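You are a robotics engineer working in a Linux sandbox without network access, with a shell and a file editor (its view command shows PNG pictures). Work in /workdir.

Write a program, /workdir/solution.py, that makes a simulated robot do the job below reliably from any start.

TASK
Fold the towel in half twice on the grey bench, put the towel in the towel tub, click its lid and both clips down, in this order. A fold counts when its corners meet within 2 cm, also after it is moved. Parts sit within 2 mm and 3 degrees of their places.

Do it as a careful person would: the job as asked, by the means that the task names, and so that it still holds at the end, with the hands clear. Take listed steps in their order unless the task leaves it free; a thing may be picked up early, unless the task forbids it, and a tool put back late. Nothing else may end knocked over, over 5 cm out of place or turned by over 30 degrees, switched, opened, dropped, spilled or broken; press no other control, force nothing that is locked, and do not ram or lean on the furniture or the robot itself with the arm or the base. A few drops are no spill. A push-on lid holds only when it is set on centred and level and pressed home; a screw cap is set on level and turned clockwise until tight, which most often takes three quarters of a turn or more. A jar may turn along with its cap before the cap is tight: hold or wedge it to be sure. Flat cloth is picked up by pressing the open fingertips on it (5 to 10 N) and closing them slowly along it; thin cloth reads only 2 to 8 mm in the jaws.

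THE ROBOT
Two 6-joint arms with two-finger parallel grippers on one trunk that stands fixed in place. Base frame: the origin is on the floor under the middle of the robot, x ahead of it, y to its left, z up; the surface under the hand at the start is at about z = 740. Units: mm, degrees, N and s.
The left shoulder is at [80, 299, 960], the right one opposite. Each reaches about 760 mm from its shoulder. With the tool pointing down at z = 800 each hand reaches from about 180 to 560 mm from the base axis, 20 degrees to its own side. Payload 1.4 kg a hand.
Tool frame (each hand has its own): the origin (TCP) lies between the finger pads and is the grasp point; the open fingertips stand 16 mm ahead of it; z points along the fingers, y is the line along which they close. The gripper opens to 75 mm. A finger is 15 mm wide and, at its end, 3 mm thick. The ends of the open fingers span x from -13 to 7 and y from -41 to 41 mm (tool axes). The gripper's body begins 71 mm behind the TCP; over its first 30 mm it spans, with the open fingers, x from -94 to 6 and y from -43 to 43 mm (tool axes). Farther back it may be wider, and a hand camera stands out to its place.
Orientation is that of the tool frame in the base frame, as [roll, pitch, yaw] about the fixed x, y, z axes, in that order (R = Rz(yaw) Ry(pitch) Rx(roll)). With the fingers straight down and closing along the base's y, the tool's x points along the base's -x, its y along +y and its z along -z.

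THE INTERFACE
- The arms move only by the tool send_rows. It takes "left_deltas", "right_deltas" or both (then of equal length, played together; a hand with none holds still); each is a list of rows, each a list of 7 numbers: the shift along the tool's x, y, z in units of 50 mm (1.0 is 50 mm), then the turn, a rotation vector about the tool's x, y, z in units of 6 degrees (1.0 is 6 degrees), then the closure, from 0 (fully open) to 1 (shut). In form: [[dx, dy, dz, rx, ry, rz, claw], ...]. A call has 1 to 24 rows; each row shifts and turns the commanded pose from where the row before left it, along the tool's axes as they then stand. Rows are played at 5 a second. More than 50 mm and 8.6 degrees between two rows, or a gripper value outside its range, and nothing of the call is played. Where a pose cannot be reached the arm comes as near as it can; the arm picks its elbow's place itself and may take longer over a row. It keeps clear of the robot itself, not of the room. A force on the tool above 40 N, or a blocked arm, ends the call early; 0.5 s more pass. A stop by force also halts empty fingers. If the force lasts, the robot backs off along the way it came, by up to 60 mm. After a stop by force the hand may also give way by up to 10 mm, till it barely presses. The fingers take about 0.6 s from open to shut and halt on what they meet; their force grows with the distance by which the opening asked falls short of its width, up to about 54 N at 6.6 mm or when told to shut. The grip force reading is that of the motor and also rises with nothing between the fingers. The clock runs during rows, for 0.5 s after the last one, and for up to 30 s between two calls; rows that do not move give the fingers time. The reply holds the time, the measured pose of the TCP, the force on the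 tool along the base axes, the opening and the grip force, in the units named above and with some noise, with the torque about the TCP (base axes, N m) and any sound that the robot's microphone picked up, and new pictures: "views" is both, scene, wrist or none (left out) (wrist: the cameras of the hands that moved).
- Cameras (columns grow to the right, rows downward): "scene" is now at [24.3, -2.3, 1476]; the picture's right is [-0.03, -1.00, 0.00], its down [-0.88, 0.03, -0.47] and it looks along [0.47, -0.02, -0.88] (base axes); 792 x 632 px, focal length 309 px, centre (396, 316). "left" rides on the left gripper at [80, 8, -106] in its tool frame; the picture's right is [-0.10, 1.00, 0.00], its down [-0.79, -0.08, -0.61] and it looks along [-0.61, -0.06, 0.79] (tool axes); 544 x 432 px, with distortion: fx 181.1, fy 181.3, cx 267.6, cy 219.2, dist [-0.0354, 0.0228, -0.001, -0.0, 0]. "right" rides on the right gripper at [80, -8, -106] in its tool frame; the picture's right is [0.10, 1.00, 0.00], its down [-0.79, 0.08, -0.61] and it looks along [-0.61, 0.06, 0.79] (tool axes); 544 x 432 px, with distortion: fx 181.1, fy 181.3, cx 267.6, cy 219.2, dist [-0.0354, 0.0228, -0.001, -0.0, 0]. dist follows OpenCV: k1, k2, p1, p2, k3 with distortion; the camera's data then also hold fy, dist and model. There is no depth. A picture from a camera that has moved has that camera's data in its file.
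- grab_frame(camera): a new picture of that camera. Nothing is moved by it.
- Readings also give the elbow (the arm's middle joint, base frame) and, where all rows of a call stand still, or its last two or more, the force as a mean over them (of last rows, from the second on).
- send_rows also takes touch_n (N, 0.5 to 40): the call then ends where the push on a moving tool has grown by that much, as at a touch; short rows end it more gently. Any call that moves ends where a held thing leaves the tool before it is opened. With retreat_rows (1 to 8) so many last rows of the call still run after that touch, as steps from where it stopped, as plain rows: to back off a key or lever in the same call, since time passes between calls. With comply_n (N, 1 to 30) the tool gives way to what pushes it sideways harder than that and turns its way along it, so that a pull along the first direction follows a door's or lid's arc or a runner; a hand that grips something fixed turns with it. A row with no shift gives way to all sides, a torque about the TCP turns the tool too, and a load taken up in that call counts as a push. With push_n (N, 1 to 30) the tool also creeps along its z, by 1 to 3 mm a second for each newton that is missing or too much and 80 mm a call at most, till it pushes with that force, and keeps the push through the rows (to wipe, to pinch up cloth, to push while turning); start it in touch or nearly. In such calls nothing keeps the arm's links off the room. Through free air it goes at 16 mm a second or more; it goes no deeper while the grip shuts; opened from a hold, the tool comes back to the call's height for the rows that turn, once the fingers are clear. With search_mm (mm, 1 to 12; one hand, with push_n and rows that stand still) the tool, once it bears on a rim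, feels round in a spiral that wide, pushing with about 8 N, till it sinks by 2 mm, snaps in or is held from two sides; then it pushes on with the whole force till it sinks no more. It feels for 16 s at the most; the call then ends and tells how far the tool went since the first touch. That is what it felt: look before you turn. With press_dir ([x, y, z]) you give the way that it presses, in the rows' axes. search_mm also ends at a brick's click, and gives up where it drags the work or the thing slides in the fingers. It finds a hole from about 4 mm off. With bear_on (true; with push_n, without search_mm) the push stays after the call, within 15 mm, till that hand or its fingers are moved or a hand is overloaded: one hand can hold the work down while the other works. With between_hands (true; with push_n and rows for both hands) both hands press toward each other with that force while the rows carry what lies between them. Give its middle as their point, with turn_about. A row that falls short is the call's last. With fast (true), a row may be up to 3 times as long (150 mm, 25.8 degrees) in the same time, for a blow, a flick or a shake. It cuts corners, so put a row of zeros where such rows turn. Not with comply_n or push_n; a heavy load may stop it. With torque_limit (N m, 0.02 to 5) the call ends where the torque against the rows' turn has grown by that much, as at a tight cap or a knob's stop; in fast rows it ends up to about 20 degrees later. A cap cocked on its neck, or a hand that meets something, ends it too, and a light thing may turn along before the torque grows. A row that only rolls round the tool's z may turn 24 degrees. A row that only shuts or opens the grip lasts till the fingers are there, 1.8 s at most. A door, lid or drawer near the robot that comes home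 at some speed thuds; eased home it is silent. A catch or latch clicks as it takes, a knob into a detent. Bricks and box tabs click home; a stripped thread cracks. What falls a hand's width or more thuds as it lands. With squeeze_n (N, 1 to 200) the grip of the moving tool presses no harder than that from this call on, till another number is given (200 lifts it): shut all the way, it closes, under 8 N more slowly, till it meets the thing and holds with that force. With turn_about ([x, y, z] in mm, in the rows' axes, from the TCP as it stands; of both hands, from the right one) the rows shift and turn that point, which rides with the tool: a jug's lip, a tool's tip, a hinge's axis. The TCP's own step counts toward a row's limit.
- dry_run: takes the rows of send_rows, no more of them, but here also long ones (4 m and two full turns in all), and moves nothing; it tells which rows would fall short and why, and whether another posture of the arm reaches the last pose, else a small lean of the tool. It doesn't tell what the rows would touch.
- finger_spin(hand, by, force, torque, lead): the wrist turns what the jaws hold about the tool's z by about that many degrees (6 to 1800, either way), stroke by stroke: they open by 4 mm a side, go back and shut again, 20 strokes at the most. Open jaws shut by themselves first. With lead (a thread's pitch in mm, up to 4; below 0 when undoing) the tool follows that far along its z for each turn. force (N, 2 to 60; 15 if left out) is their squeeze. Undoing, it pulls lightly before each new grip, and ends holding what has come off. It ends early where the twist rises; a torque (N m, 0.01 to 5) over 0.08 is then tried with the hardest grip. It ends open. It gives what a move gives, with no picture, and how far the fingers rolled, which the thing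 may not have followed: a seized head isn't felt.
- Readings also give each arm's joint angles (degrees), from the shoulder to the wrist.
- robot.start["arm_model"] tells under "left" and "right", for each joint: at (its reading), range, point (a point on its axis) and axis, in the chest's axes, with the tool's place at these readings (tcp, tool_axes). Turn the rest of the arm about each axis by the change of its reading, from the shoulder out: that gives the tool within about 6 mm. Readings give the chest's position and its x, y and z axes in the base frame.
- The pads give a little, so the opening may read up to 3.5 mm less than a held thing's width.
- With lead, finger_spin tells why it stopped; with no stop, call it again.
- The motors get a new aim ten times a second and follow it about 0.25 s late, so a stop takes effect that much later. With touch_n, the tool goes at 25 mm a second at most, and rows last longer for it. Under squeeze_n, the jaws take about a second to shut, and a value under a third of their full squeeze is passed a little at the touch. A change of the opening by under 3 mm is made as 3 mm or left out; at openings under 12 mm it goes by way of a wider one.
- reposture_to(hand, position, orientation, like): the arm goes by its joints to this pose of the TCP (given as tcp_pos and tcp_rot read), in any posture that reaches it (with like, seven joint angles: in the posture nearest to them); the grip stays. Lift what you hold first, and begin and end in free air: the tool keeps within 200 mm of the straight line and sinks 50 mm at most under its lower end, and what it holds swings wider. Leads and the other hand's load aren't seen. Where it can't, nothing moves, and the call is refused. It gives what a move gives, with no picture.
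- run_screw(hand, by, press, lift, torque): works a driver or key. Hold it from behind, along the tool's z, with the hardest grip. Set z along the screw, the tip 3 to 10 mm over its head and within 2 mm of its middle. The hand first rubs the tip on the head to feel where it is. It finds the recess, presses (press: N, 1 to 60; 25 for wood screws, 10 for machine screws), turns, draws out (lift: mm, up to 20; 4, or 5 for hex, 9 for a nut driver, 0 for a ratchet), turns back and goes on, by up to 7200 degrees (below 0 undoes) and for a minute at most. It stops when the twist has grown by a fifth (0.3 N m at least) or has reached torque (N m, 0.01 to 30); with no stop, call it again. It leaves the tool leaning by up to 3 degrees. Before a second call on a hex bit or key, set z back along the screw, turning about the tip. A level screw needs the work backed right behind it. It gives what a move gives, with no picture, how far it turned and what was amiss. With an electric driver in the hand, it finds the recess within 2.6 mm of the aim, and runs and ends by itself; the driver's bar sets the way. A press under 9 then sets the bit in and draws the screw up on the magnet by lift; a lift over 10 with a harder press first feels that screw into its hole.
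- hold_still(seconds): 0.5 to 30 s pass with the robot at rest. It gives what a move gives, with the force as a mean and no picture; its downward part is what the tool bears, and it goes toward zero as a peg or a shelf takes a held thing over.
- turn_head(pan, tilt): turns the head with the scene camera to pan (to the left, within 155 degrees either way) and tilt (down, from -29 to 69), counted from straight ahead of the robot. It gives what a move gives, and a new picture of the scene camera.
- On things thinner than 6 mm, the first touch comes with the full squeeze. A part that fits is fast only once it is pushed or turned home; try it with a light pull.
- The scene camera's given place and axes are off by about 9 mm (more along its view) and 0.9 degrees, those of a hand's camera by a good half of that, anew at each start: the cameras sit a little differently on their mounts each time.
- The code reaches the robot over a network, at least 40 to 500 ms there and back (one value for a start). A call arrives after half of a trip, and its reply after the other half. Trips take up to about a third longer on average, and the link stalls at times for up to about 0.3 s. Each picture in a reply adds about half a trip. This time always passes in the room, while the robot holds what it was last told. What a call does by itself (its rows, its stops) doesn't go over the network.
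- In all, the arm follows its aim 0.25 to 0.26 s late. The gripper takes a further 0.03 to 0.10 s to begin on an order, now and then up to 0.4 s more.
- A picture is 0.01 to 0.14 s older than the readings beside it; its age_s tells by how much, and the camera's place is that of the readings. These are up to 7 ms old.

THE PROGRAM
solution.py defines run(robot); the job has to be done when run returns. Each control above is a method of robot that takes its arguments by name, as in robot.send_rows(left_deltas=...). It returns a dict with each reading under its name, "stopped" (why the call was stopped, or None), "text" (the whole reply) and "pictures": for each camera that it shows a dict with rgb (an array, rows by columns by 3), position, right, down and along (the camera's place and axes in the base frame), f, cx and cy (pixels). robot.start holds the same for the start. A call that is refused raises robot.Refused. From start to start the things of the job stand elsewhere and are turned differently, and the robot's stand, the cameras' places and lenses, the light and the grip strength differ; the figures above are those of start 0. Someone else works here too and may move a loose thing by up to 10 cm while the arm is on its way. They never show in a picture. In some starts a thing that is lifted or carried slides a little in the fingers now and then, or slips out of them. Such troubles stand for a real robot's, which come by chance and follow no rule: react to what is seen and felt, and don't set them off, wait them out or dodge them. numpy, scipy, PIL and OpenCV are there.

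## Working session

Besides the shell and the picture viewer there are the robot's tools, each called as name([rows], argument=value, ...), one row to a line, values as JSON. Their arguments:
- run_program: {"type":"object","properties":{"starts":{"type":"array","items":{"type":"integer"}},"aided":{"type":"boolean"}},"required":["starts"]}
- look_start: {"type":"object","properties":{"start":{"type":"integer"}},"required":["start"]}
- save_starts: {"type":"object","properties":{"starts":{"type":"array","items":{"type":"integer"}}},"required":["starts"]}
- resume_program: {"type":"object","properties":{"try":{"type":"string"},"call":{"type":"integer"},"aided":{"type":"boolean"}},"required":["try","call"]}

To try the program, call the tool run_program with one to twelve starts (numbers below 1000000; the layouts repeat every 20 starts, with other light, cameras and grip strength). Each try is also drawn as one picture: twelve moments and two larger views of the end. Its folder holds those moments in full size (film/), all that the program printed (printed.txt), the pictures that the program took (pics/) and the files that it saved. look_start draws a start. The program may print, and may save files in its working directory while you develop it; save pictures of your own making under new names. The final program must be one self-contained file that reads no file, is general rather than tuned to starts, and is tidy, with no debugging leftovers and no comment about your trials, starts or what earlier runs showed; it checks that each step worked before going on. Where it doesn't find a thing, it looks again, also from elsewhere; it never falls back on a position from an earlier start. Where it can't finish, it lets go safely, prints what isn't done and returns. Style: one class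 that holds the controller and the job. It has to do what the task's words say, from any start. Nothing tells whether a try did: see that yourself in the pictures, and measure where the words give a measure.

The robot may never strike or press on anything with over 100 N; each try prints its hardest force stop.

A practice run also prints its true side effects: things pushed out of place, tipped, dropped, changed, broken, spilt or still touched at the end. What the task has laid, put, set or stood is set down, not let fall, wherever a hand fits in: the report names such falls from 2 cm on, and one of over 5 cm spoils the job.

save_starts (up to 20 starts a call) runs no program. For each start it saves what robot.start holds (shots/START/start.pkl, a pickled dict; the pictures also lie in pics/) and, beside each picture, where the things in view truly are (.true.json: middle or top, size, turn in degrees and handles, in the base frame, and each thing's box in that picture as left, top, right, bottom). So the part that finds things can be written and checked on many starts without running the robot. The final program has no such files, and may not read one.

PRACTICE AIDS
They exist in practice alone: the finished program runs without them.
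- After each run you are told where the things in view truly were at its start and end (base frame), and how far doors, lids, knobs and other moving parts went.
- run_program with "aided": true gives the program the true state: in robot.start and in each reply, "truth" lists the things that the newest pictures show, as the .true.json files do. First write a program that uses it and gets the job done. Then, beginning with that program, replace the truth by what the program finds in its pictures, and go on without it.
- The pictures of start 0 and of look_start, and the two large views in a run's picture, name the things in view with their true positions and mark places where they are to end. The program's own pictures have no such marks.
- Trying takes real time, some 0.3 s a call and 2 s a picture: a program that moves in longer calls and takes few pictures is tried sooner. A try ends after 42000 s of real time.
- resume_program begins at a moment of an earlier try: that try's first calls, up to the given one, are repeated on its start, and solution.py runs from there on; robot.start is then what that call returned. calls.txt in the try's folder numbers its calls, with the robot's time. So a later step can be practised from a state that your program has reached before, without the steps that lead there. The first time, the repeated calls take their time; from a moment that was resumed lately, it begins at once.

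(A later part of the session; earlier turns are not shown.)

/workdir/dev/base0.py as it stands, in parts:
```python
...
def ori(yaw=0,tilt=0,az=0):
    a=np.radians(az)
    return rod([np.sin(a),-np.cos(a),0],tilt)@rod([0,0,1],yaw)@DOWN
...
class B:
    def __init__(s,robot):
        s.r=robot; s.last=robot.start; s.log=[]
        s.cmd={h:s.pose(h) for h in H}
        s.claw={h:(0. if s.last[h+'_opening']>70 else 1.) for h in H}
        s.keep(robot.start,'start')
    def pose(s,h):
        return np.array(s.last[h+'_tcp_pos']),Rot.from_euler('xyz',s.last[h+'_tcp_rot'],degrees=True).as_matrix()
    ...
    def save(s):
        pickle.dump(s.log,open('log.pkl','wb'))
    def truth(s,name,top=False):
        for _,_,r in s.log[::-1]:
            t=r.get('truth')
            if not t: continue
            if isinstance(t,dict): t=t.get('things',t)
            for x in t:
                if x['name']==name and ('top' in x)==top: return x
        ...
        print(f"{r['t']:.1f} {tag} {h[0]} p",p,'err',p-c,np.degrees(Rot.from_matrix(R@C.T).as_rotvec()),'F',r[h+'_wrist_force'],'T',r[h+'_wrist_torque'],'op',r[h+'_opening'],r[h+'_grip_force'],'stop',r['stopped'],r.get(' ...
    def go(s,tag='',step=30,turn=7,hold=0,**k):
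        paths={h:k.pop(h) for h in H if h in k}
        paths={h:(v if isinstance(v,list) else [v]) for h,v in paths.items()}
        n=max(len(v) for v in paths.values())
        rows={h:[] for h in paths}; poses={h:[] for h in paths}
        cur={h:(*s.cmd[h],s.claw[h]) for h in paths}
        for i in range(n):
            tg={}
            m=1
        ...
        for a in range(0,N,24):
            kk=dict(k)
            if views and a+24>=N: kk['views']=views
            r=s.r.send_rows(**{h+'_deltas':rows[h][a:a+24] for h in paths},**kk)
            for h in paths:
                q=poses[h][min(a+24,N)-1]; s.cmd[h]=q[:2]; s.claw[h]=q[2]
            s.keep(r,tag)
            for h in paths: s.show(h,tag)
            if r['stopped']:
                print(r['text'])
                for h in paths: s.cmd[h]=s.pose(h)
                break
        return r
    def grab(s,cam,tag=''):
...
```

View /workdir/runs/003_start0/film.png

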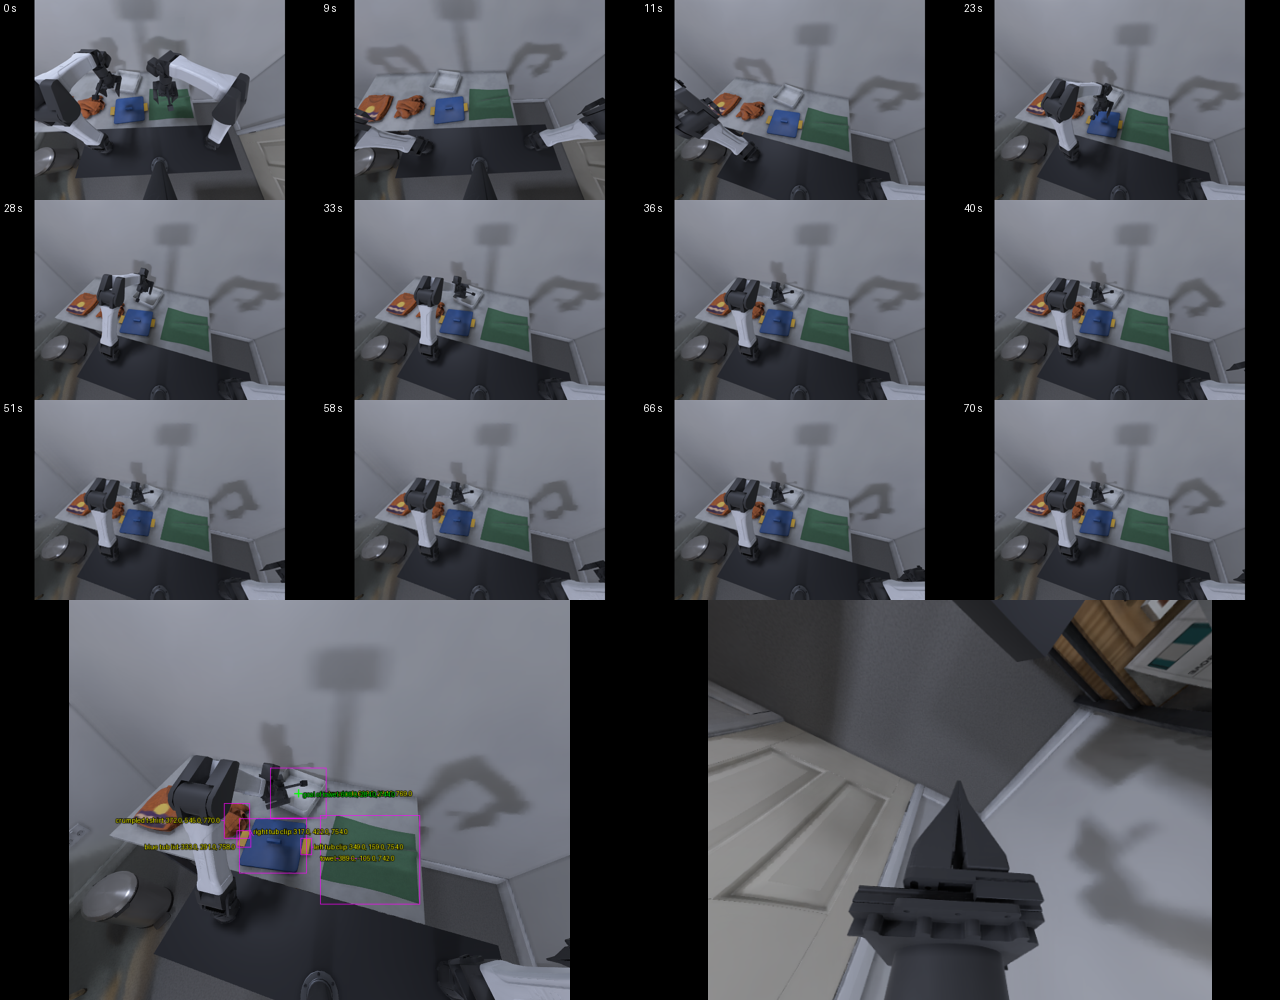

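```bash
cd /workdir; python3 -c "
import pickle
L=pickle.load(open('runs/003_start0/log.pkl','rb'))
for tag,c,r in L:
    t=[x for x in r.get('truth',[]) if x['name']=='blue tub lid']
    if r.get('t',0)<30: print(tag,r.get('t'),t and t[0]['centre'],list(r['pictures']),end=' | ')
    if tag=='clip': print([l for l in r['text'].split('\n') if not l.startswith(('left_','right_','chest'))])
"
cat > dev/mont.py <<'E'
import sys
from PIL import Image, ImageDraw
# usage: mont.py out cols scale file[:l,t,r,b] ...
out,cols,sc=sys.argv[1],int(sys.argv[2]),float(sys.argv[3]); ims=[]
for a in sys.argv[4:]:
    f,*c=a.split(':'); im=Image.open(f).convert('RGB')
    if c: im=im.crop(tuple(map(int,c[0].split(','))))
    k=sc if len(c)<2 else float(c[1])
    im=im.resize((int(im.width*k),int(im.height*k)),Image.BICUBIC); ImageDraw.Draw(im).text((3,3),f.split('/')[-1],fill='red'); ims.append(im)
w=max(i.width for i in ims);h=max(i.height for i in ims)
W=Image.new('RGB',(w*cols,h*((len(ims)+cols-1)//cols)))
for i,im in enumerate(ims): W.paste(im,(i%cols*w,i//cols*h))
W.save(out)
E
cd runs/003_start0/pics; python3 /workdir/dev/mont.py /workdir/pics/z.png 3 1 017_left.png 018_left.png 019_left.png 020_left.png 021_left.png 006_scene.png:270,250,542,466:2
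```

```text
start 0.0 [340.0, 230.0, 758.0] ['scene', 'right', 'left'] | park 4.3 [340.0, 230.0, 758.0] ['scene', 'right', 'left'] | still 6.1 [340.0, 230.0, 758.0] [] | still 7.4 [340.0, 230.0, 758.0] [] | still 8.8 [340.0, 230.0, 758.0] [] |  None [340.0, 230.0, 758.0] ['scene'] | head 10.6 [340.0, 230.0, 758.0] ['scene'] | small 11.7 [340.0, 230.0, 758.0] [] | small 12.7 [340.0, 230.0, 758.0] [] | small 13.7 [340.0, 230.0, 758.0] [] | small 14.7 [340.0, 230.0, 758.0] [] | small 15.7 [340.0, 230.0, 758.0] [] | small 16.6 [340.0, 230.0, 758.0] [] | small 17.6 [340.0, 230.0, 758.0] [] | small 18.5 [340.0, 230.0, 758.0] [] | small 19.5 [340.0, 230.0, 758.0] [] | lid 23.2 [340.0, 230.0, 758.0] ['scene', 'left'] | lid2 25.2 [333.0, 291.0, 758.0] ['scene', 'left'] | tub 27.8 [333.0, 291.0, 758.0] ['scene', 'left'] | tub2 29.2 [333.0, 291.0, 758.0] ['scene', 'left'] | ['t: 35.0', 'left hand out of reach, approached as far as the arm can: row 5 (row 5: joint 6 at its end (1 is at the shoulder); short by 5.0 mm and 3.0 degrees)', "left joints allow a turn about the tool's z of: [240.0, 0.0]", 'head pan, tilt: [14.9, 52.0]']
['t: 35.9', 'left hand out of reach, approached as far as the arm can: row 1 (row 1: joint 6 at its end (1 is at the shoulder); short by 10.0 mm and 7.0 degrees)', "left joints allow a turn about the tool's z of: [240.0, 0.0]", 'head pan, tilt: [14.9, 52.0]']
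 None [333.0, 291.0, 758.0] ['scene'] |  None [333.0, 291.0, 758.0] ['right'] | 
```

View /workdir/pics/z.png

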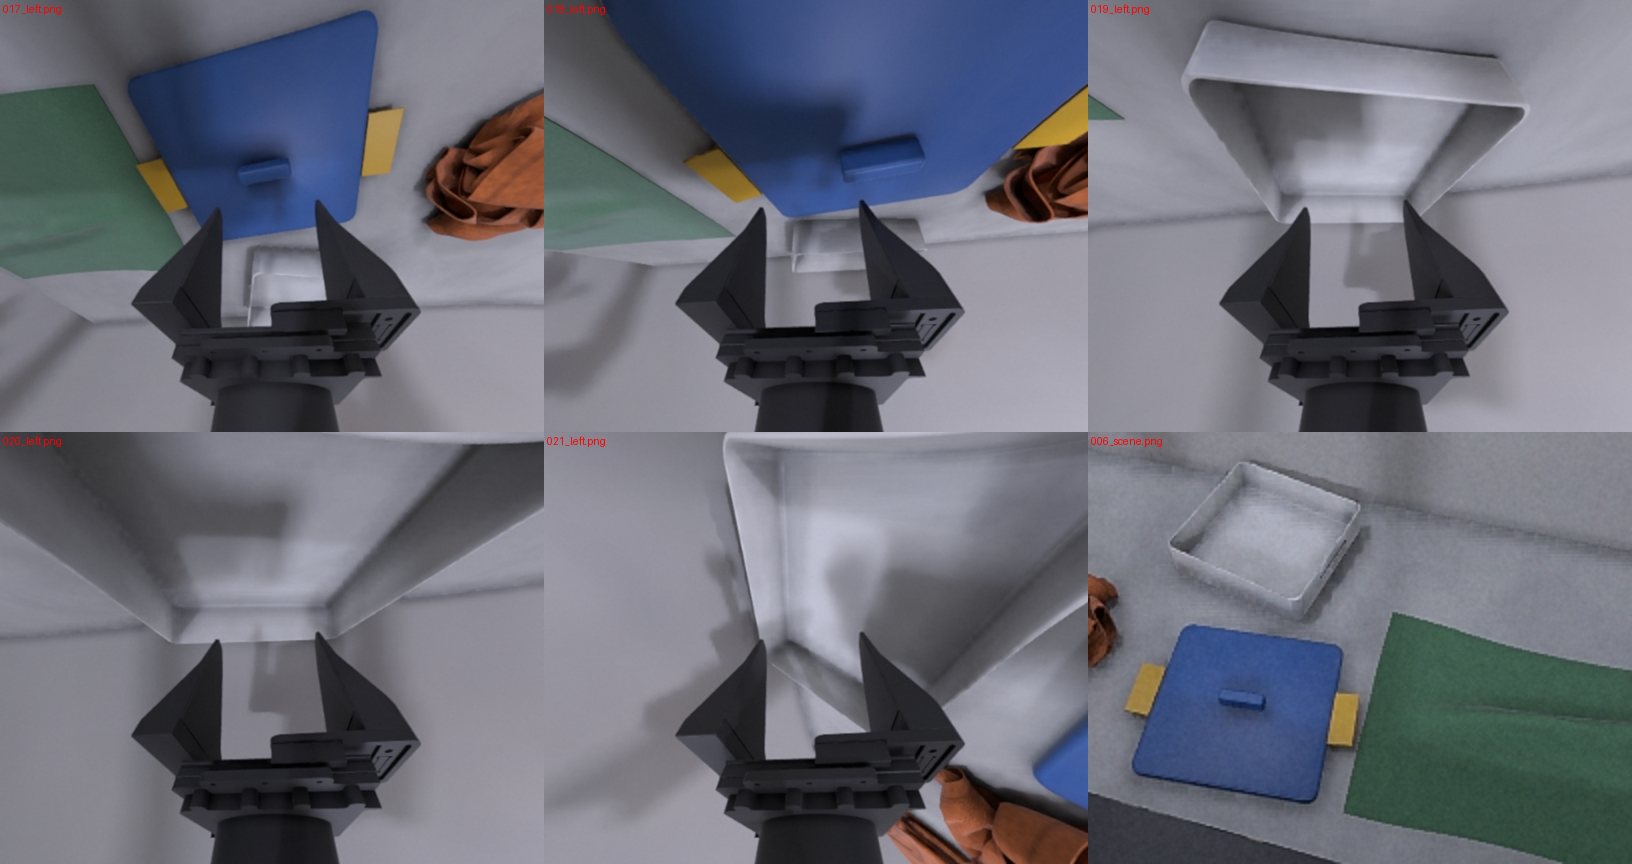

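```bash
cd /workdir/dev; python3 - <<'E'
s=open('base0.py').read()
s=s.replace("""            if r['stopped']:
                print(r['text'])
                for h in paths: s.cmd[h]=s.pose(h)
                break
""","""            extra=[l for l in r['text'].split('\\n') if not l.startswith(('left_','right_','chest','t:','head')) and 'joints allow' not in l]
            if extra: print('   >>',extra)
            if r['stopped'] or 'out of reach' in r['text']:
                for h in paths: s.cmd[h]=s.pose(h); s.loose.add(h)
                break
            for h in paths:
                if 'push_n' in k or 'comply_n' in k: s.cmd[h]=(s.pose(h)[0],s.cmd[h][1]); s.loose.add(h)
                elif h in s.loose and free: s.cmd[h]=(s.pose(h)[0],s.cmd[h][1]); s.loose.discard(h)
""").replace("hold=0,**k)","hold=0,free=False,**k)").replace("s.log=[]","s.log=[]; s.loose=set()")
s+='''
IDS={308.7:0,300.4:1,336.1:2,397.2:3,374.3:4,409.0:5,330.5:6,323.9:7,393.3:8,394.7:9,325.4:10,380.7:12,406.9:13,343.1:14,392.1:16,367.0:17,355.5:18,320.7:19}
Z=np.array([0,0,1.])
def unit(v): return np.asarray(v,float)/np.linalg.norm(v)
def tip(p,R): return np.asarray(p,float)-R@[0,0,16]
'''
open('base0.py','w').write(s)
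E
cat > e2.py <<'E'
def run(robot):
    b=B(robot); sid=IDS[robot.start['pictures']['scene']['f']]
    t0=time.time()
    # tilt at pick, tilt at end, opening, inset from far edge
    V={0:(20,40,40,12),1:(20,20,60,20),4:(20,50,25,8)}[sid]
    def tw(tag): 
        t=b.truth('towel'); print('   TOWEL',tag,t['own_corners'],t['top_z'],t['lies_open'],'real',round(time.time()-t0))
    try:
        c=np.array(b.truth('towel')['own_corners']); c[:,2]=742
        far={'right':c[1],'left':c[2]}; near={'right':c[0],'left':c[3]}; sg={'right':1,'left':-1}
        op=V[2]; cl=1-op/75
        R=ori(0,V[0],0)
        g={h:far[h]+[-V[3],sg[h]*(op/2+10),0] for h in H}
        b.go('above',**{h:(tip(g[h]+[0,0,60],R),R,cl) for h in H},step=40)
        b.go('low',**{h:(tip(g[h]+[0,0,15],R),R,cl) for h in H},views='both')
        pd=[float(x) for x in R.T@-Z]
        b.go('push',**{h:(None,) for h in H},hold=11,push_n=7,press_dir=pd,views='wrist'); tw('push')
        b.go('pinch',**{h:[(None,None,x) for x in np.linspace(cl,1,10)] for h in H},hold=2,push_n=7,press_dir=pd,views='both'); tw('pinch')
        b.go('lift',**{h:(b.cmd[h][0]+[-15,0,35],) for h in H},step=10,free=True,views='both'); tw('lift')
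        e={h:near[h]+[V[3],sg[h]*(op/2+10),12] for h in H}
        for u,z in [(.25,100),(.5,130),(.75,85),(1,0)]:
            R=ori(0,V[0]+u*(V[1]-V[0]),0)
            b.go('arc',**{h:(tip(g[h]+(e[h]-g[h])*u+[0,0,z],R),R) for h in H},step=15,views='both'); tw(u)
        b.go('open',**{h:(None,None,.5) for h in H},hold=2,views='wrist'); tw('open')
        b.go('off',**{h:(b.cmd[h][0]+[-20,0,70],) for h in H},step=15,views='both'); tw('off')
        b.go('park',left=([150,500,950],ori(60)),right=([150,-500,950],ori(-60)),step=45,views='scene'); tw('end')
    finally:
        b.save()
E
cat base0.py e2.py > ../solution.py
```

```text
(no output)
```

run_program(starts=[0,1,4], aided=true)

```text
start 0: the program ran to its end; ended at 34 s after 12 calls; force stops 0; side effects: none; picture: runs/004_start0/film.png
truly, at the start (base frame, mm): towel middle [389.0, -105.0, 742.0], its own corners [[247.0, -282.0, 743.0], [527.0, -281.0, 741.0], [538.0, 70.0, 741.0], [243.0, 71.0, 741.0]], 95% lying open; grey bench top [469.0, 350.0, 740.0], turned -90.0 degrees; towel tub top [608.0, 284.0, 744.0], turned -103.0 degrees; towel tub middle [608.0, 284.0, 769.0], turned -103.0 degrees; blue tub lid middle [340.0, 230.0, 758.0], turned 95.0 degrees; right tub clip middle [328.0, 362.0, 754.0], turned to 99.8 degrees (shut 0.0, open 100.0); left tub clip middle [352.0, 98.0, 754.0], turned to 99.8 degrees (shut 0.0, open 100.0); crumpled t-shirt middle [372.0, 545.0, 770.0], its own corners (two of the hem, then the upper outer ends) [[295.0, 565.0, 742.0], [361.0, 516.0, 744.0], [360.0, 459.0, 741.0], [317.0, 634.0, 741.0]], the middle of its top edge [471.0, 520.0, 749.0], 18% lying open
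truly, at the end (base frame, mm): towel middle [306.0, -108.0, 744.0], its own corners [[253.0, -284.0, 743.0], [317.0, -276.0, 744.0], [303.0, 65.0, 744.0], [258.0, 69.0, 741.0]], 41% lying open; grey bench top [469.0, 350.0, 740.0], turned -90.0 degrees; towel tub top [608.0, 284.0, 744.0], turned -103.0 degrees; towel tub middle [608.0, 284.0, 769.0], turned -103.0 degrees; blue tub lid middle [340.0, 230.0, 758.0], turned 95.0 degrees; left tub clip middle [352.0, 98.0, 754.0], turned to 99.8 degrees (shut 0.0, open 100.0); right tub clip middle [328.0, 362.0, 754.0], turned to 99.8 degrees (shut 0.0, open 100.0)
truly, parts that move: right tub clip turns from 0 (shut) to 100 (open) degrees: 99.8 at the start, 99.8 to 99.8 on the way, 99.8 at the end; left tub clip turns from 0 (shut) to 100 (open) degrees: 99.8 at the start, 99.8 to 99.8 on the way, 99.8 at the end
 893.0 0.45 real 255
27.3 arc l p [304.9  28.6 848.9] err [ -8.7 -12.1  -0.2] [-5.  -0.8 -0.7] F [2.3, -6.7, -0.4] T [0.0, 0.08, -0.01] op 2.2 54.0 stop None 
27.3 arc r p [ 310.9 -244.   851.9] err [-2.9  7.8  2.8] [ 3.3 -0.2  1.9] F [1.9, 3.3, 0.1] T [0.05, 0.0, 0.01] op 2.2 53.8 stop None 
   TOWEL 0.75 [[253.0, -284.0, 743.0], [333.0, -243.0, 825.0], [328.0, 40.0, 820.0], [258.0, 69.0, 741.0]] 853.0 0.41 real 289
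28.8 arc l p [293.3  27.2 836.3] err [ 48.6 -13.8  70. ] [-5.4  3.4 -0.8] F [0.6, -2.1, 0.2] T [-0.07, 0.03, -0.03] op 2.2 54.1 stop None 
28.8 arc r p [ 296.5 -245.   832. ] err [47.8  7.  65.7] [3.3 3.3 1.9] F [2.5, 4.5, 0.5] T [-0.04, 0.09, -0.05] op 2.2 53.8 stop None 
   >> ["left hand out of reach, approached as far as the arm can: row 2 (row 2: the arm would meet the robot's body; short by 6.0 mm and 0.0 degrees)"]
   TOWEL 1 [[253.0, -284.0, 743.0], [320.0, -244.0, 805.0], [318.0, 38.0, 809.0], [258.0, 69.0, 741.0]] 833.0 0.38 real 310
30.8 open l p [287.9  46.9 827.9] err [-5.4 19.7 -8.4] [4.6 0.7 0.6] F [-0.2, 0.3, 0.3] T [-0.05, 0.03, -0.01] op 37.2 0.1 stop None 
30.8 open r p [ 295.2 -255.5  830.3] err [ -1.3 -10.5  -1.7] [-2.7  0.3 -1.5] F [0.9, -0.7, 0.5] T [0.07, -0.02, 0.0] op 37.2 0.1 stop None 
   TOWEL open [[253.0, -284.0, 743.0], [317.0, -276.0, 744.0], [303.0, 65.0, 744.0], [258.0, 69.0, 741.0]] 760.0 0.41 real 329
32.8 off l p [269.9  44.8 893.7] err [ -3.4  17.6 -12.6] [5.6 1.  0.6] F [1.2, -2.7, -1.9] T [-0.08, -0.05, 0.04] op 37.2 0.0 stop None 
32.8 off r p [ 273.8 -252.5  894.6] err [-2.7 -7.5 -7.4] [-3.3  0.6 -1.6] F [-0.1, -0.8, -4.2] T [0.02, -0.08, -0.01] op 37.2 0.1 stop None 
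   >> ["right hand out of reach, approached as far as the arm can: row 5 (row 5: the arm would meet the robot's body; short by 4.0 mm and 0.0 degrees)"]
   TOWEL off [[253.0, -284.0, 743.0], [317.0, -276.0, 744.0], [303.0, 65.0, 744.0], [258.0, 69.0, 741.0]] 760.0 0.41 real 336
34.2 park l p [257.4  84.9 902. ] err [ 107.4 -415.1  -48. ] [ 17.5 -29.6 -52.7] F [1.0, -4.9, 0.5] T [-0.04, -0.07, 0.03] op 37.2 0.1 stop None 
34.2 park r p [ 273.8 -252.3  894.7] err [123.8 247.7 -55.3] [-18.8 -32.8  58.1] F [-0.1, 0.3, -0.5] T [0.0, 0.02, 0.06] op 37.2 0.1 stop None 
   >> ["right hand out of reach, approached as far as the arm can: row 1 (row 1: the arm would meet the robot's body; short by 26.0 mm and 6.0 degrees)"]
   TOWEL end [[253.0, -284.0, 743.0], [317.0, -276.0, 744.0], [303.0, 65.0, 744.0], [258.0, 69.0, 741.0]] 760.0 0.41 real 343

start 1: the program ran to its end; ended at 25 s after 12 calls; force stops 0; side effects: none; picture: runs/004_start1/film.png
truly, at the start (base frame, mm): towel middle [389.0, -105.0, 742.0], its own corners [[247.0, -282.0, 743.0], [527.0, -281.0, 741.0], [538.0, 70.0, 741.0], [243.0, 71.0, 741.0]], 95% lying open; grey bench top [469.0, 350.0, 740.0], turned -90.0 degrees; towel tub top [600.0, 241.0, 744.0], turned -95.0 degrees; towel tub middle [600.0, 241.0, 769.0], turned -95.0 degrees; blue tub lid middle [337.0, 254.0, 758.0], turned -92.0 degrees; right tub clip middle [333.0, 121.0, 754.0], turned to 99.9 degrees (shut 0.0, open 100.0); left tub clip middle [340.0, 386.0, 754.0], turned to 99.9 degrees (shut 0.0, open 100.0); crumpled t-shirt middle [372.0, 545.0, 770.0], its own corners (two of the hem, then the upper outer ends) [[295.0, 565.0, 742.0], [361.0, 516.0, 744.0], [360.0, 459.0, 741.0], [317.0,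 634.0, 741.0]], the middle of its top edge [471.0, 520.0, 749.0], 18% lying open
truly, at the end (base frame, mm): towel middle [303.0, -114.0, 744.0], its own corners [[264.0, -294.0, 743.0], [302.0, -227.0, 743.0], [297.0, 54.0, 744.0], [257.0, 61.0, 741.0]], 41% lying open; grey bench top [469.0, 350.0, 740.0], turned -90.0 degrees; towel tub top [600.0, 241.0, 744.0], turned -95.0 degrees; towel tub middle [600.0, 241.0, 769.0], turned -95.0 degrees; blue tub lid middle [337.0, 254.0, 758.0], turned -92.0 degrees; right tub clip middle [333.0, 121.0, 754.0], turned to 99.9 degrees (shut 0.0, open 100.0); left tub clip middle [340.0, 386.0, 754.0], turned to 99.9 degrees (shut 0.0, open 100.0)
truly, parts that move: right tub clip turns from 0 (shut) to 100 (open) degrees: 99.9 at the start, 99.9 to 99.9 on the way, 99.9 at the end; left tub clip turns from 0 (shut) to 100 (open) degrees: 99.9 at the start, 99.9 to 99.9 on the way, 99.9 at the end
 -0.06, 0.04] op 2.5 55.7 stop None 
   TOWEL 0.5 [[264.0, -294.0, 743.0], [403.0, -230.0, 868.0], [405.0, 20.0, 880.0], [257.0, 61.0, 741.0]] 901.0 0.45 real 170
19.5 arc l p [319.5  15.  853.1] err [ -1.8 -15.8   2.1] [-7.  -1.5 -0.9] F [2.4, -5.8, -0.2] T [-0.02, 0.08, -0.06] op 2.5 55.7 stop None 
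19.5 arc r p [ 321.4 -230.9  854.3] err [-0.1 10.8  3.3] [ 5.3 -0.2  1.8] F [3.2, 4.4, -0.5] T [0.07, 0.01, 0.07] op 2.5 55.6 stop None 
   TOWEL 0.75 [[264.0, -294.0, 743.0], [343.0, -231.0, 826.0], [343.0, 19.0, 840.0], [257.0, 61.0, 741.0]] 860.0 0.36 real 191
21.3 arc l p [279.   12.5 802.7] err [ 21.5 -18.5  33.7] [-7.5 -1.6 -0.6] F [0.4, -3.5, -0.2] T [-0.07, 0.03, -0.06] op 2.5 56.3 stop None 
21.3 arc r p [ 280.7 -232.1  797.1] err [19.2  9.9 28.1] [ 5.2 -0.8  1.7] F [-0.3, 3.4, 0.5] T [0.13, 0.04, 0.07] op 2.5 56.3 stop None 
   >> ["left hand out of reach, approached as far as the arm can: row 5 (row 5: the arm would meet the robot's body; short by 6.0 mm and 0.0 degrees)"]
   TOWEL 1 [[264.0, -294.0, 743.0], [302.0, -233.0, 769.0], [304.0, 18.0, 790.0], [257.0, 61.0, 741.0]] 803.0 0.38 real 213
22.8 open l p [268.8  44.8 792.1] err [-10.2  32.3 -10.6] [7.  1.8 0.4] F [-1.3, 0.5, -0.6] T [-0.04, 0.02, 0.01] op 37.5 0.1 stop None 
22.8 open r p [ 278.7 -248.3  794.3] err [ -2.  -16.2  -2.8] [-4.3  0.  -1.6] F [-0.1, 1.8, 0.5] T [0.05, -0.01, -0.04] op 37.5 0.1 stop None 
   TOWEL open [[264.0, -294.0, 743.0], [302.0, -227.0, 743.0], [297.0, 54.0, 744.0], [257.0, 61.0, 741.0]] 772.0 0.41 real 229
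24.4 off l p [251.2  39.2 859.4] err [ -7.8  26.7 -13.3] [7.8 1.9 0.5] F [-2.6, 2.8, -1.8] T [-0.06, -0.04, 0.02] op 37.5 0.0 stop None 
24.4 off r p [ 254.8 -244.8  860.9] err [ -5.9 -12.7  -6.2] [-5.2  0.9 -1.4] F [-0.1, -0.6, -2.1] T [0.04, -0.04, 0.05] op 37.5 0.1 stop None 
   TOWEL off [[264.0, -294.0, 743.0], [302.0, -227.0, 743.0], [297.0, 54.0, 744.0], [257.0, 61.0, 741.0]] 772.0 0.41 real 235
25.3 park l p [242.4  75.3 875.1] err [  92.4 -424.7  -74.9] [ 10.2 -16.7 -54.6] F [1.7, -3.4, 0.6] T [-0.01, -0.05, 0.0] op 37.5 0.0 stop None 
25.3 park r p [ 253.9 -247.5  863.2] err [103.9 252.5 -86.8] [-10.3 -17.8  58.8] F [0.0, 0.2, -0.5] T [0.0, 0.0, 0.02] op 37.5 0.1 stop None 
   >> ["right hand out of reach, approached as far as the arm can: row 1 (row 1: the arm would meet the robot's body; short by 22.0 mm and 4.0 degrees)"]
   TOWEL end [[264.0, -294.0, 743.0], [302.0, -227.0, 743.0], [297.0, 54.0, 744.0], [257.0, 61.0, 741.0]] 772.0 0.41 real 240

start 4: the program ran to its end; ended at 26 s after 12 calls; force stops 0; side effects: none; picture: runs/004_start4/film.png
truly, at the start (base frame, mm): towel middle [389.0, -155.0, 742.0], its own corners [[247.0, -332.0, 743.0], [527.0, -331.0, 741.0], [538.0, 20.0, 741.0], [243.0, 21.0, 741.0]], 95% lying open; grey bench top [469.0, 300.0, 740.0], turned -90.0 degrees; towel tub top [599.0, 161.0, 744.0], turned 96.0 degrees; towel tub middle [599.0, 161.0, 769.0], turned 96.0 degrees; blue tub lid middle [336.0, 170.0, 758.0], turned -86.0 degrees; crumpled t-shirt middle [372.0, 495.0, 770.0], its own corners (two of the hem, then the upper outer ends) [[295.0, 515.0, 742.0], [361.0, 466.0, 744.0], [360.0, 409.0, 741.0], [317.0, 584.0, 741.0]], the middle of its top edge [471.0, 470.0, 749.0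], 18% lying open; right tub clip middle [345.0, 38.0, 754.0], turned to 99.9 degrees (shut 0.0, open 100.0); left tub clip middle [328.0, 303.0, 754.0], turned to 99.9 degrees (shut 0.0, open 100.0); folded orange t-shirt middle [372.0, 785.0, 771.0], turned -89.0 degrees; folded orange t-shirt middle [381.0, 778.0, 750.0], turned -91.0 degrees
truly, at the end (base frame, mm): towel middle [359.0, -187.0, 744.0], its own corners [[239.0, -345.0, 744.0], [319.0, -347.0, 748.0], [533.0, -110.0, 741.0], [275.0, 8.0, 741.0]], 64% lying open; grey bench top [469.0, 300.0, 740.0], turned -90.0 degrees; towel tub top [599.0, 161.0, 744.0], turned 96.0 degrees; towel tub middle [599.0, 161.0, 769.0], turned 96.0 degrees; blue tub lid middle [336.0, 170.0, 758.0], turned -86.0 degrees; right tub clip middle [345.0, 38.0, 754.0], turned to 99.9 degrees (shut 0.0, open 100.0); left tub clip middle [328.0, 303.0, 754.0], turned to 99.9 degrees (shut 0.0, open 100.0)
truly, parts that move: right tub clip turns from 0 (shut) to 100 (open) degrees: 99.9 at the start, 99.9 to 99.9 on the way, 99.9 at the end; left tub clip turns from 0 (shut) to 100 (open) degrees: 99.9 at the start, 99.9 to 99.9 on the way, 99.9 at the end
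  >> ["left hand out of reach, approached as far as the arm can: row 6 (row 6: the arm would meet the robot's body; short by 4.0 mm and 0.0 degrees)"]
   TOWEL 0.75 [[239.0, -345.0, 743.0], [332.0, -311.0, 829.0], [534.0, -110.0, 741.0], [275.0, 8.0, 741.0]] 841.0 0.64 real 200
22.4 arc l p [300.    2.8 839.1] err [61.3  4.3 74.8] [ 0.2  8.2 -0.1] F [1.3, 0.1, -0.1] T [0.01, 0.03, 0.01] op 0.0 44.5 stop None 
22.4 arc r p [ 303.5 -308.2  843.5] err [60.8  1.3 79.2] [-0.2  7.   0.2] F [2.7, -1.1, 1.0] T [0.08, 0.05, 0.06] op 1.8 57.7 stop None 
   >> ["left hand out of reach, approached as far as the arm can: row 1 (row 1: the arm would meet the robot's body; short by 12.0 mm and 1.0 degrees)", "right hand out of reach, approached as far as the arm can: row 1 (row 1: the arm would meet the robot's body; short by 5.0 mm and 0.0 degrees)"]
   TOWEL 1 [[239.0, -345.0, 743.0], [326.0, -312.0, 822.0], [533.0, -111.0, 741.0], [275.0, 8.0, 741.0]] 834.0 0.64 real 212
23.9 open l p [300.1   2.9 839.3] err [0.1 0.1 0.2] [ 0.1 -0.2  0.1] F [0.7, -1.8, 0.4] T [-0.01, 0.07, -0.01] op 38.0 0.0 stop None 
23.9 open r p [ 303.1 -308.8  843.9] err [-0.4 -0.6  0.4] [ 0.1  0.  -0.1] F [-0.7, -0.9, 0.3] T [0.03, 0.01, -0.02] op 37.8 0.0 stop None 
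   TOWEL open [[239.0, -345.0, 744.0], [319.0, -347.0, 748.0], [533.0, -110.0, 741.0], [275.0, 8.0, 741.0]] 765.0 0.64 real 224
25.5 off l p [278.9   3.7 908.2] err [-1.1  0.9 -0.9] [ 0.1  0.2 -0.1] F [0.6, 4.4, -2.5] T [-0.03, -0.01, -0.08] op 38.0 0.0 stop None 
25.5 off r p [ 285.1 -307.9  906.8] err [ 1.6  0.3 -6.7] [ 0.1  0.1 -0.1] F [1.0, 1.0, -0.8] T [0.01, -0.05, 0.02] op 37.8 0.0 stop None 
   >> ["right hand out of reach, approached as far as the arm can: row 5 (row 5: the arm would meet the robot's body; short by 6.0 mm and 0.0 degrees)"]
   TOWEL off [[239.0, -345.0, 744.0], [319.0, -347.0, 748.0], [533.0, -110.0, 741.0], [275.0, 8.0, 741.0]] 765.0 0.64 real 230
26.4 park l p [269.3  41.4 914.1] err [ 119.3 -458.6  -35.9] [ 20.2 -35.2 -52.7] F [1.0, -3.7, 1.1] T [0.11, 0.0, -0.01] op 38.0 0.1 stop None 
26.4 park r p [ 285.1 -307.9  906.8] err [135.1 192.1 -43.2] [-22.4 -38.9  57.2] F [-0.1, 1.1, -1.1] T [0.0, 0.0, -0.05] op 37.8 0.1 stop None 
   >> ["right hand out of reach, approached as far as the arm can: row 1 (row 1: the arm would meet the robot's body; short by 20.0 mm and 6.0 degrees)"]
   TOWEL end [[239.0, -345.0, 744.0], [319.0, -347.0, 748.0], [533.0, -110.0, 741.0], [275.0, 8.0, 741.0]] 765.0 0.64 real 235
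```

```bash
cd /workdir; head -22 runs/004_start0/printed.txt | cut -c1-200; cd runs/004_start0/pics; ls *.png | tr '\n' ' '; python3 /workdir/dev/mont.py /workdir/pics/z.png 4 1.4 $(ls *_left.png | tail -n +2 | sed 's/$/:130,60,420,300/') 
```

```text
2.8 above l p [521.4  38.2 818.3] err [ 0.9 -1.8  1.3] [-0.3 -0.5 -0. ] F [-9.2, 6.3, 1.2] T [-0.05, -0.05, -0.04] op 40.0 0.1 stop None 
2.8 above r p [ 508.7 -250.7  817.8] err [-0.8  0.3  0.8] [-0.2  0.1 -0.2] F [-6.2, -0.4, 0.7] T [0.0, -0.07, -0.05] op 40.0 0.0 stop None 
4.0 low l p [522.6  38.8 774.5] err [ 2.1 -1.2  2.5] [-0.2 -0.3  0.1] F [0.1, 0.3, 0.2] T [-0.01, 0.04, 0.01] op 40.0 0.1 stop None 
4.0 low r p [ 509.1 -249.4  774.4] err [-0.4  1.6  2.4] [-0.2 -0.1 -0.1] F [-5.8, -0.5, 1.5] T [-0.01, 0.07, 0.0] op 40.0 0.0 stop None 
7.5 push l p [530.7  34.5 760. ] err [ 10.2  -5.5 -12. ] [-1.2 -1.9  0. ] F [4.4, -3.9, 4.1] T [0.01, 0.07, 0.03] op 40.0 0.0 stop None 
7.5 push r p [ 518.5 -248.5  757.5] err [  9.    2.5 -14.5] [ 0.1 -2.1 -0.1] F [2.4, 0.9, 4.3] T [0.04, 0.08, -0.01] op 40.0 0.1 stop None 
   TOWEL push [[247.0, -282.0, 743.0], [536.0, -280.0, 741.0], [546.0, 65.0, 741.0], [246.0, 72.0, 741.0]] 760.0 0.95 real 44
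17.4 pinch l p [543.1  26.  758.5] err [12.4 -8.5 -1.5] [-2.9 -4.8 -0. ] F [-3.0, 0.7, 10.4] T [0.03, 0.09, -0.02] op 2.2 53.7 stop None 
17.4 pinch r p [ 534.7 -243.2  756.2] err [16.2  5.3 -1.3] [ 1.3 -5.4  0.3] F [-1.4, -0.1, 9.8] T [0.01, 0.03, -0.01] op 2.2 53.9 stop None 
   TOWEL pinch [[260.0, -285.0, 743.0], [552.0, -255.0, 741.0], [561.0, 41.0, 741.0], [265.0, 73.0, 741.0]] 756.0 0.93 real 156
19.3 lift l p [519.2  28.3 760.8] err [ -8.9   2.3 -32.7] [-2.  -2.8 -0.4] F [2.8, -2.7, 0.7] T [0.01, -0.08, 0.02] op 2.2 54.0 stop None 
19.3 lift r p [ 498.6 -243.7  759.2] err [-21.1  -0.5 -32. ] [ 1.1 -0.7  0.5] F [3.5, 1.7, -2.6] T [-0.05, -0.08, -0.01] op 2.2 54.1 stop None 
   TOWEL lift [[259.0, -284.0, 743.0], [515.0, -255.0, 741.0], [536.0, 42.0, 741.0], [257.0, 71.0, 741.0]] 765.0 0.86 real 186
22.3 arc l p [444.3  32.5 856.3] err [-7.2 -7.7 -3.2] [-4.1 -0.9 -0.9] F [4.0, -5.6, 0.2] T [0.01, 0.08, -0.03] op 2.2 54.0 stop None 
22.3 arc r p [ 442.  -243.6  860.3] err [-2.2  7.7  0.8] [ 2.8 -0.3  1.3] F [4.1, 4.0, -1.7] T [0.01, -0.1, -0.04] op 2.2 53.8 stop None 
   TOWEL 0.25 [[254.0, -284.0, 743.0], [459.0, -242.0, 829.0], [461.0, 41.0, 825.0], [258.0, 69.0, 741.0]] 858.0 0.67 real 224
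24.7 arc l p [374.   31.2 889.8] err [-8.5 -9.3 -2.1] [-4.3 -0.8 -0.9] F [-1.3, 0.3, -0.3] T [-0.11, 0.01, -0.09] op 2.2 54.2 stop None 
24.7 arc r p [ 375.6 -243.4  893.6] err [-3.4  8.1  1.7] [ 3.4 -0.3  1.7] F [2.1, 2.5, 0.9] T [0.05, -0.01, 0.02] op 2.2 54.2 stop None 
   TOWEL 0.5 [[253.0, -284.0, 743.0], [395.0, -242.0, 864.0], [394.0, 40.0, 860.0], [258.0, 69.0, 741.0]] 893.0 0.45 real 255
27.3 arc l p [304.9  28.6 848.9] err [ -8.7 -12.1  -0.2] [-5.  -0.8 -0.7] F [2.3, -6.7, -0.4] T [0.0, 0.08, -0.01] op 2.2 54.0 stop None 
27.3 arc r p [ 310.9 -244.   851.9] err [-2.9  7.8  2.8] [ 3.3 -0.2  1.9] F [1.9, 3.3, 0.1] T [0.05, 0.0, 0.01] op 2.2 53.8 stop None 
   TOWEL 0.75 [[253.0, -284.0, 743.0], [333.0, -243.0, 825.0], [328.0, 40.0, 820.0], [258.0, 69.0, 741.0]] 853.0 0.41 real 289
000_left.png 000_right.png 000_scene.png 002_left.png 002_right.png 002_scene.png 003_left.png 003_right.png 004_left.png 004_right.png 004_scene.png 005_left.png 005_right.png 005_scene.png 006_left.png 006_right.png 006_scene.png 007_left.png 007_right.png 007_scene.png 008_left.png 008_right.png 008_scene.png 009_left.png 009_right.png 009_scene.png 010_left.png 010_right.png 011_left.png 011_right.png 011_scene.png 012_scene.png 
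```

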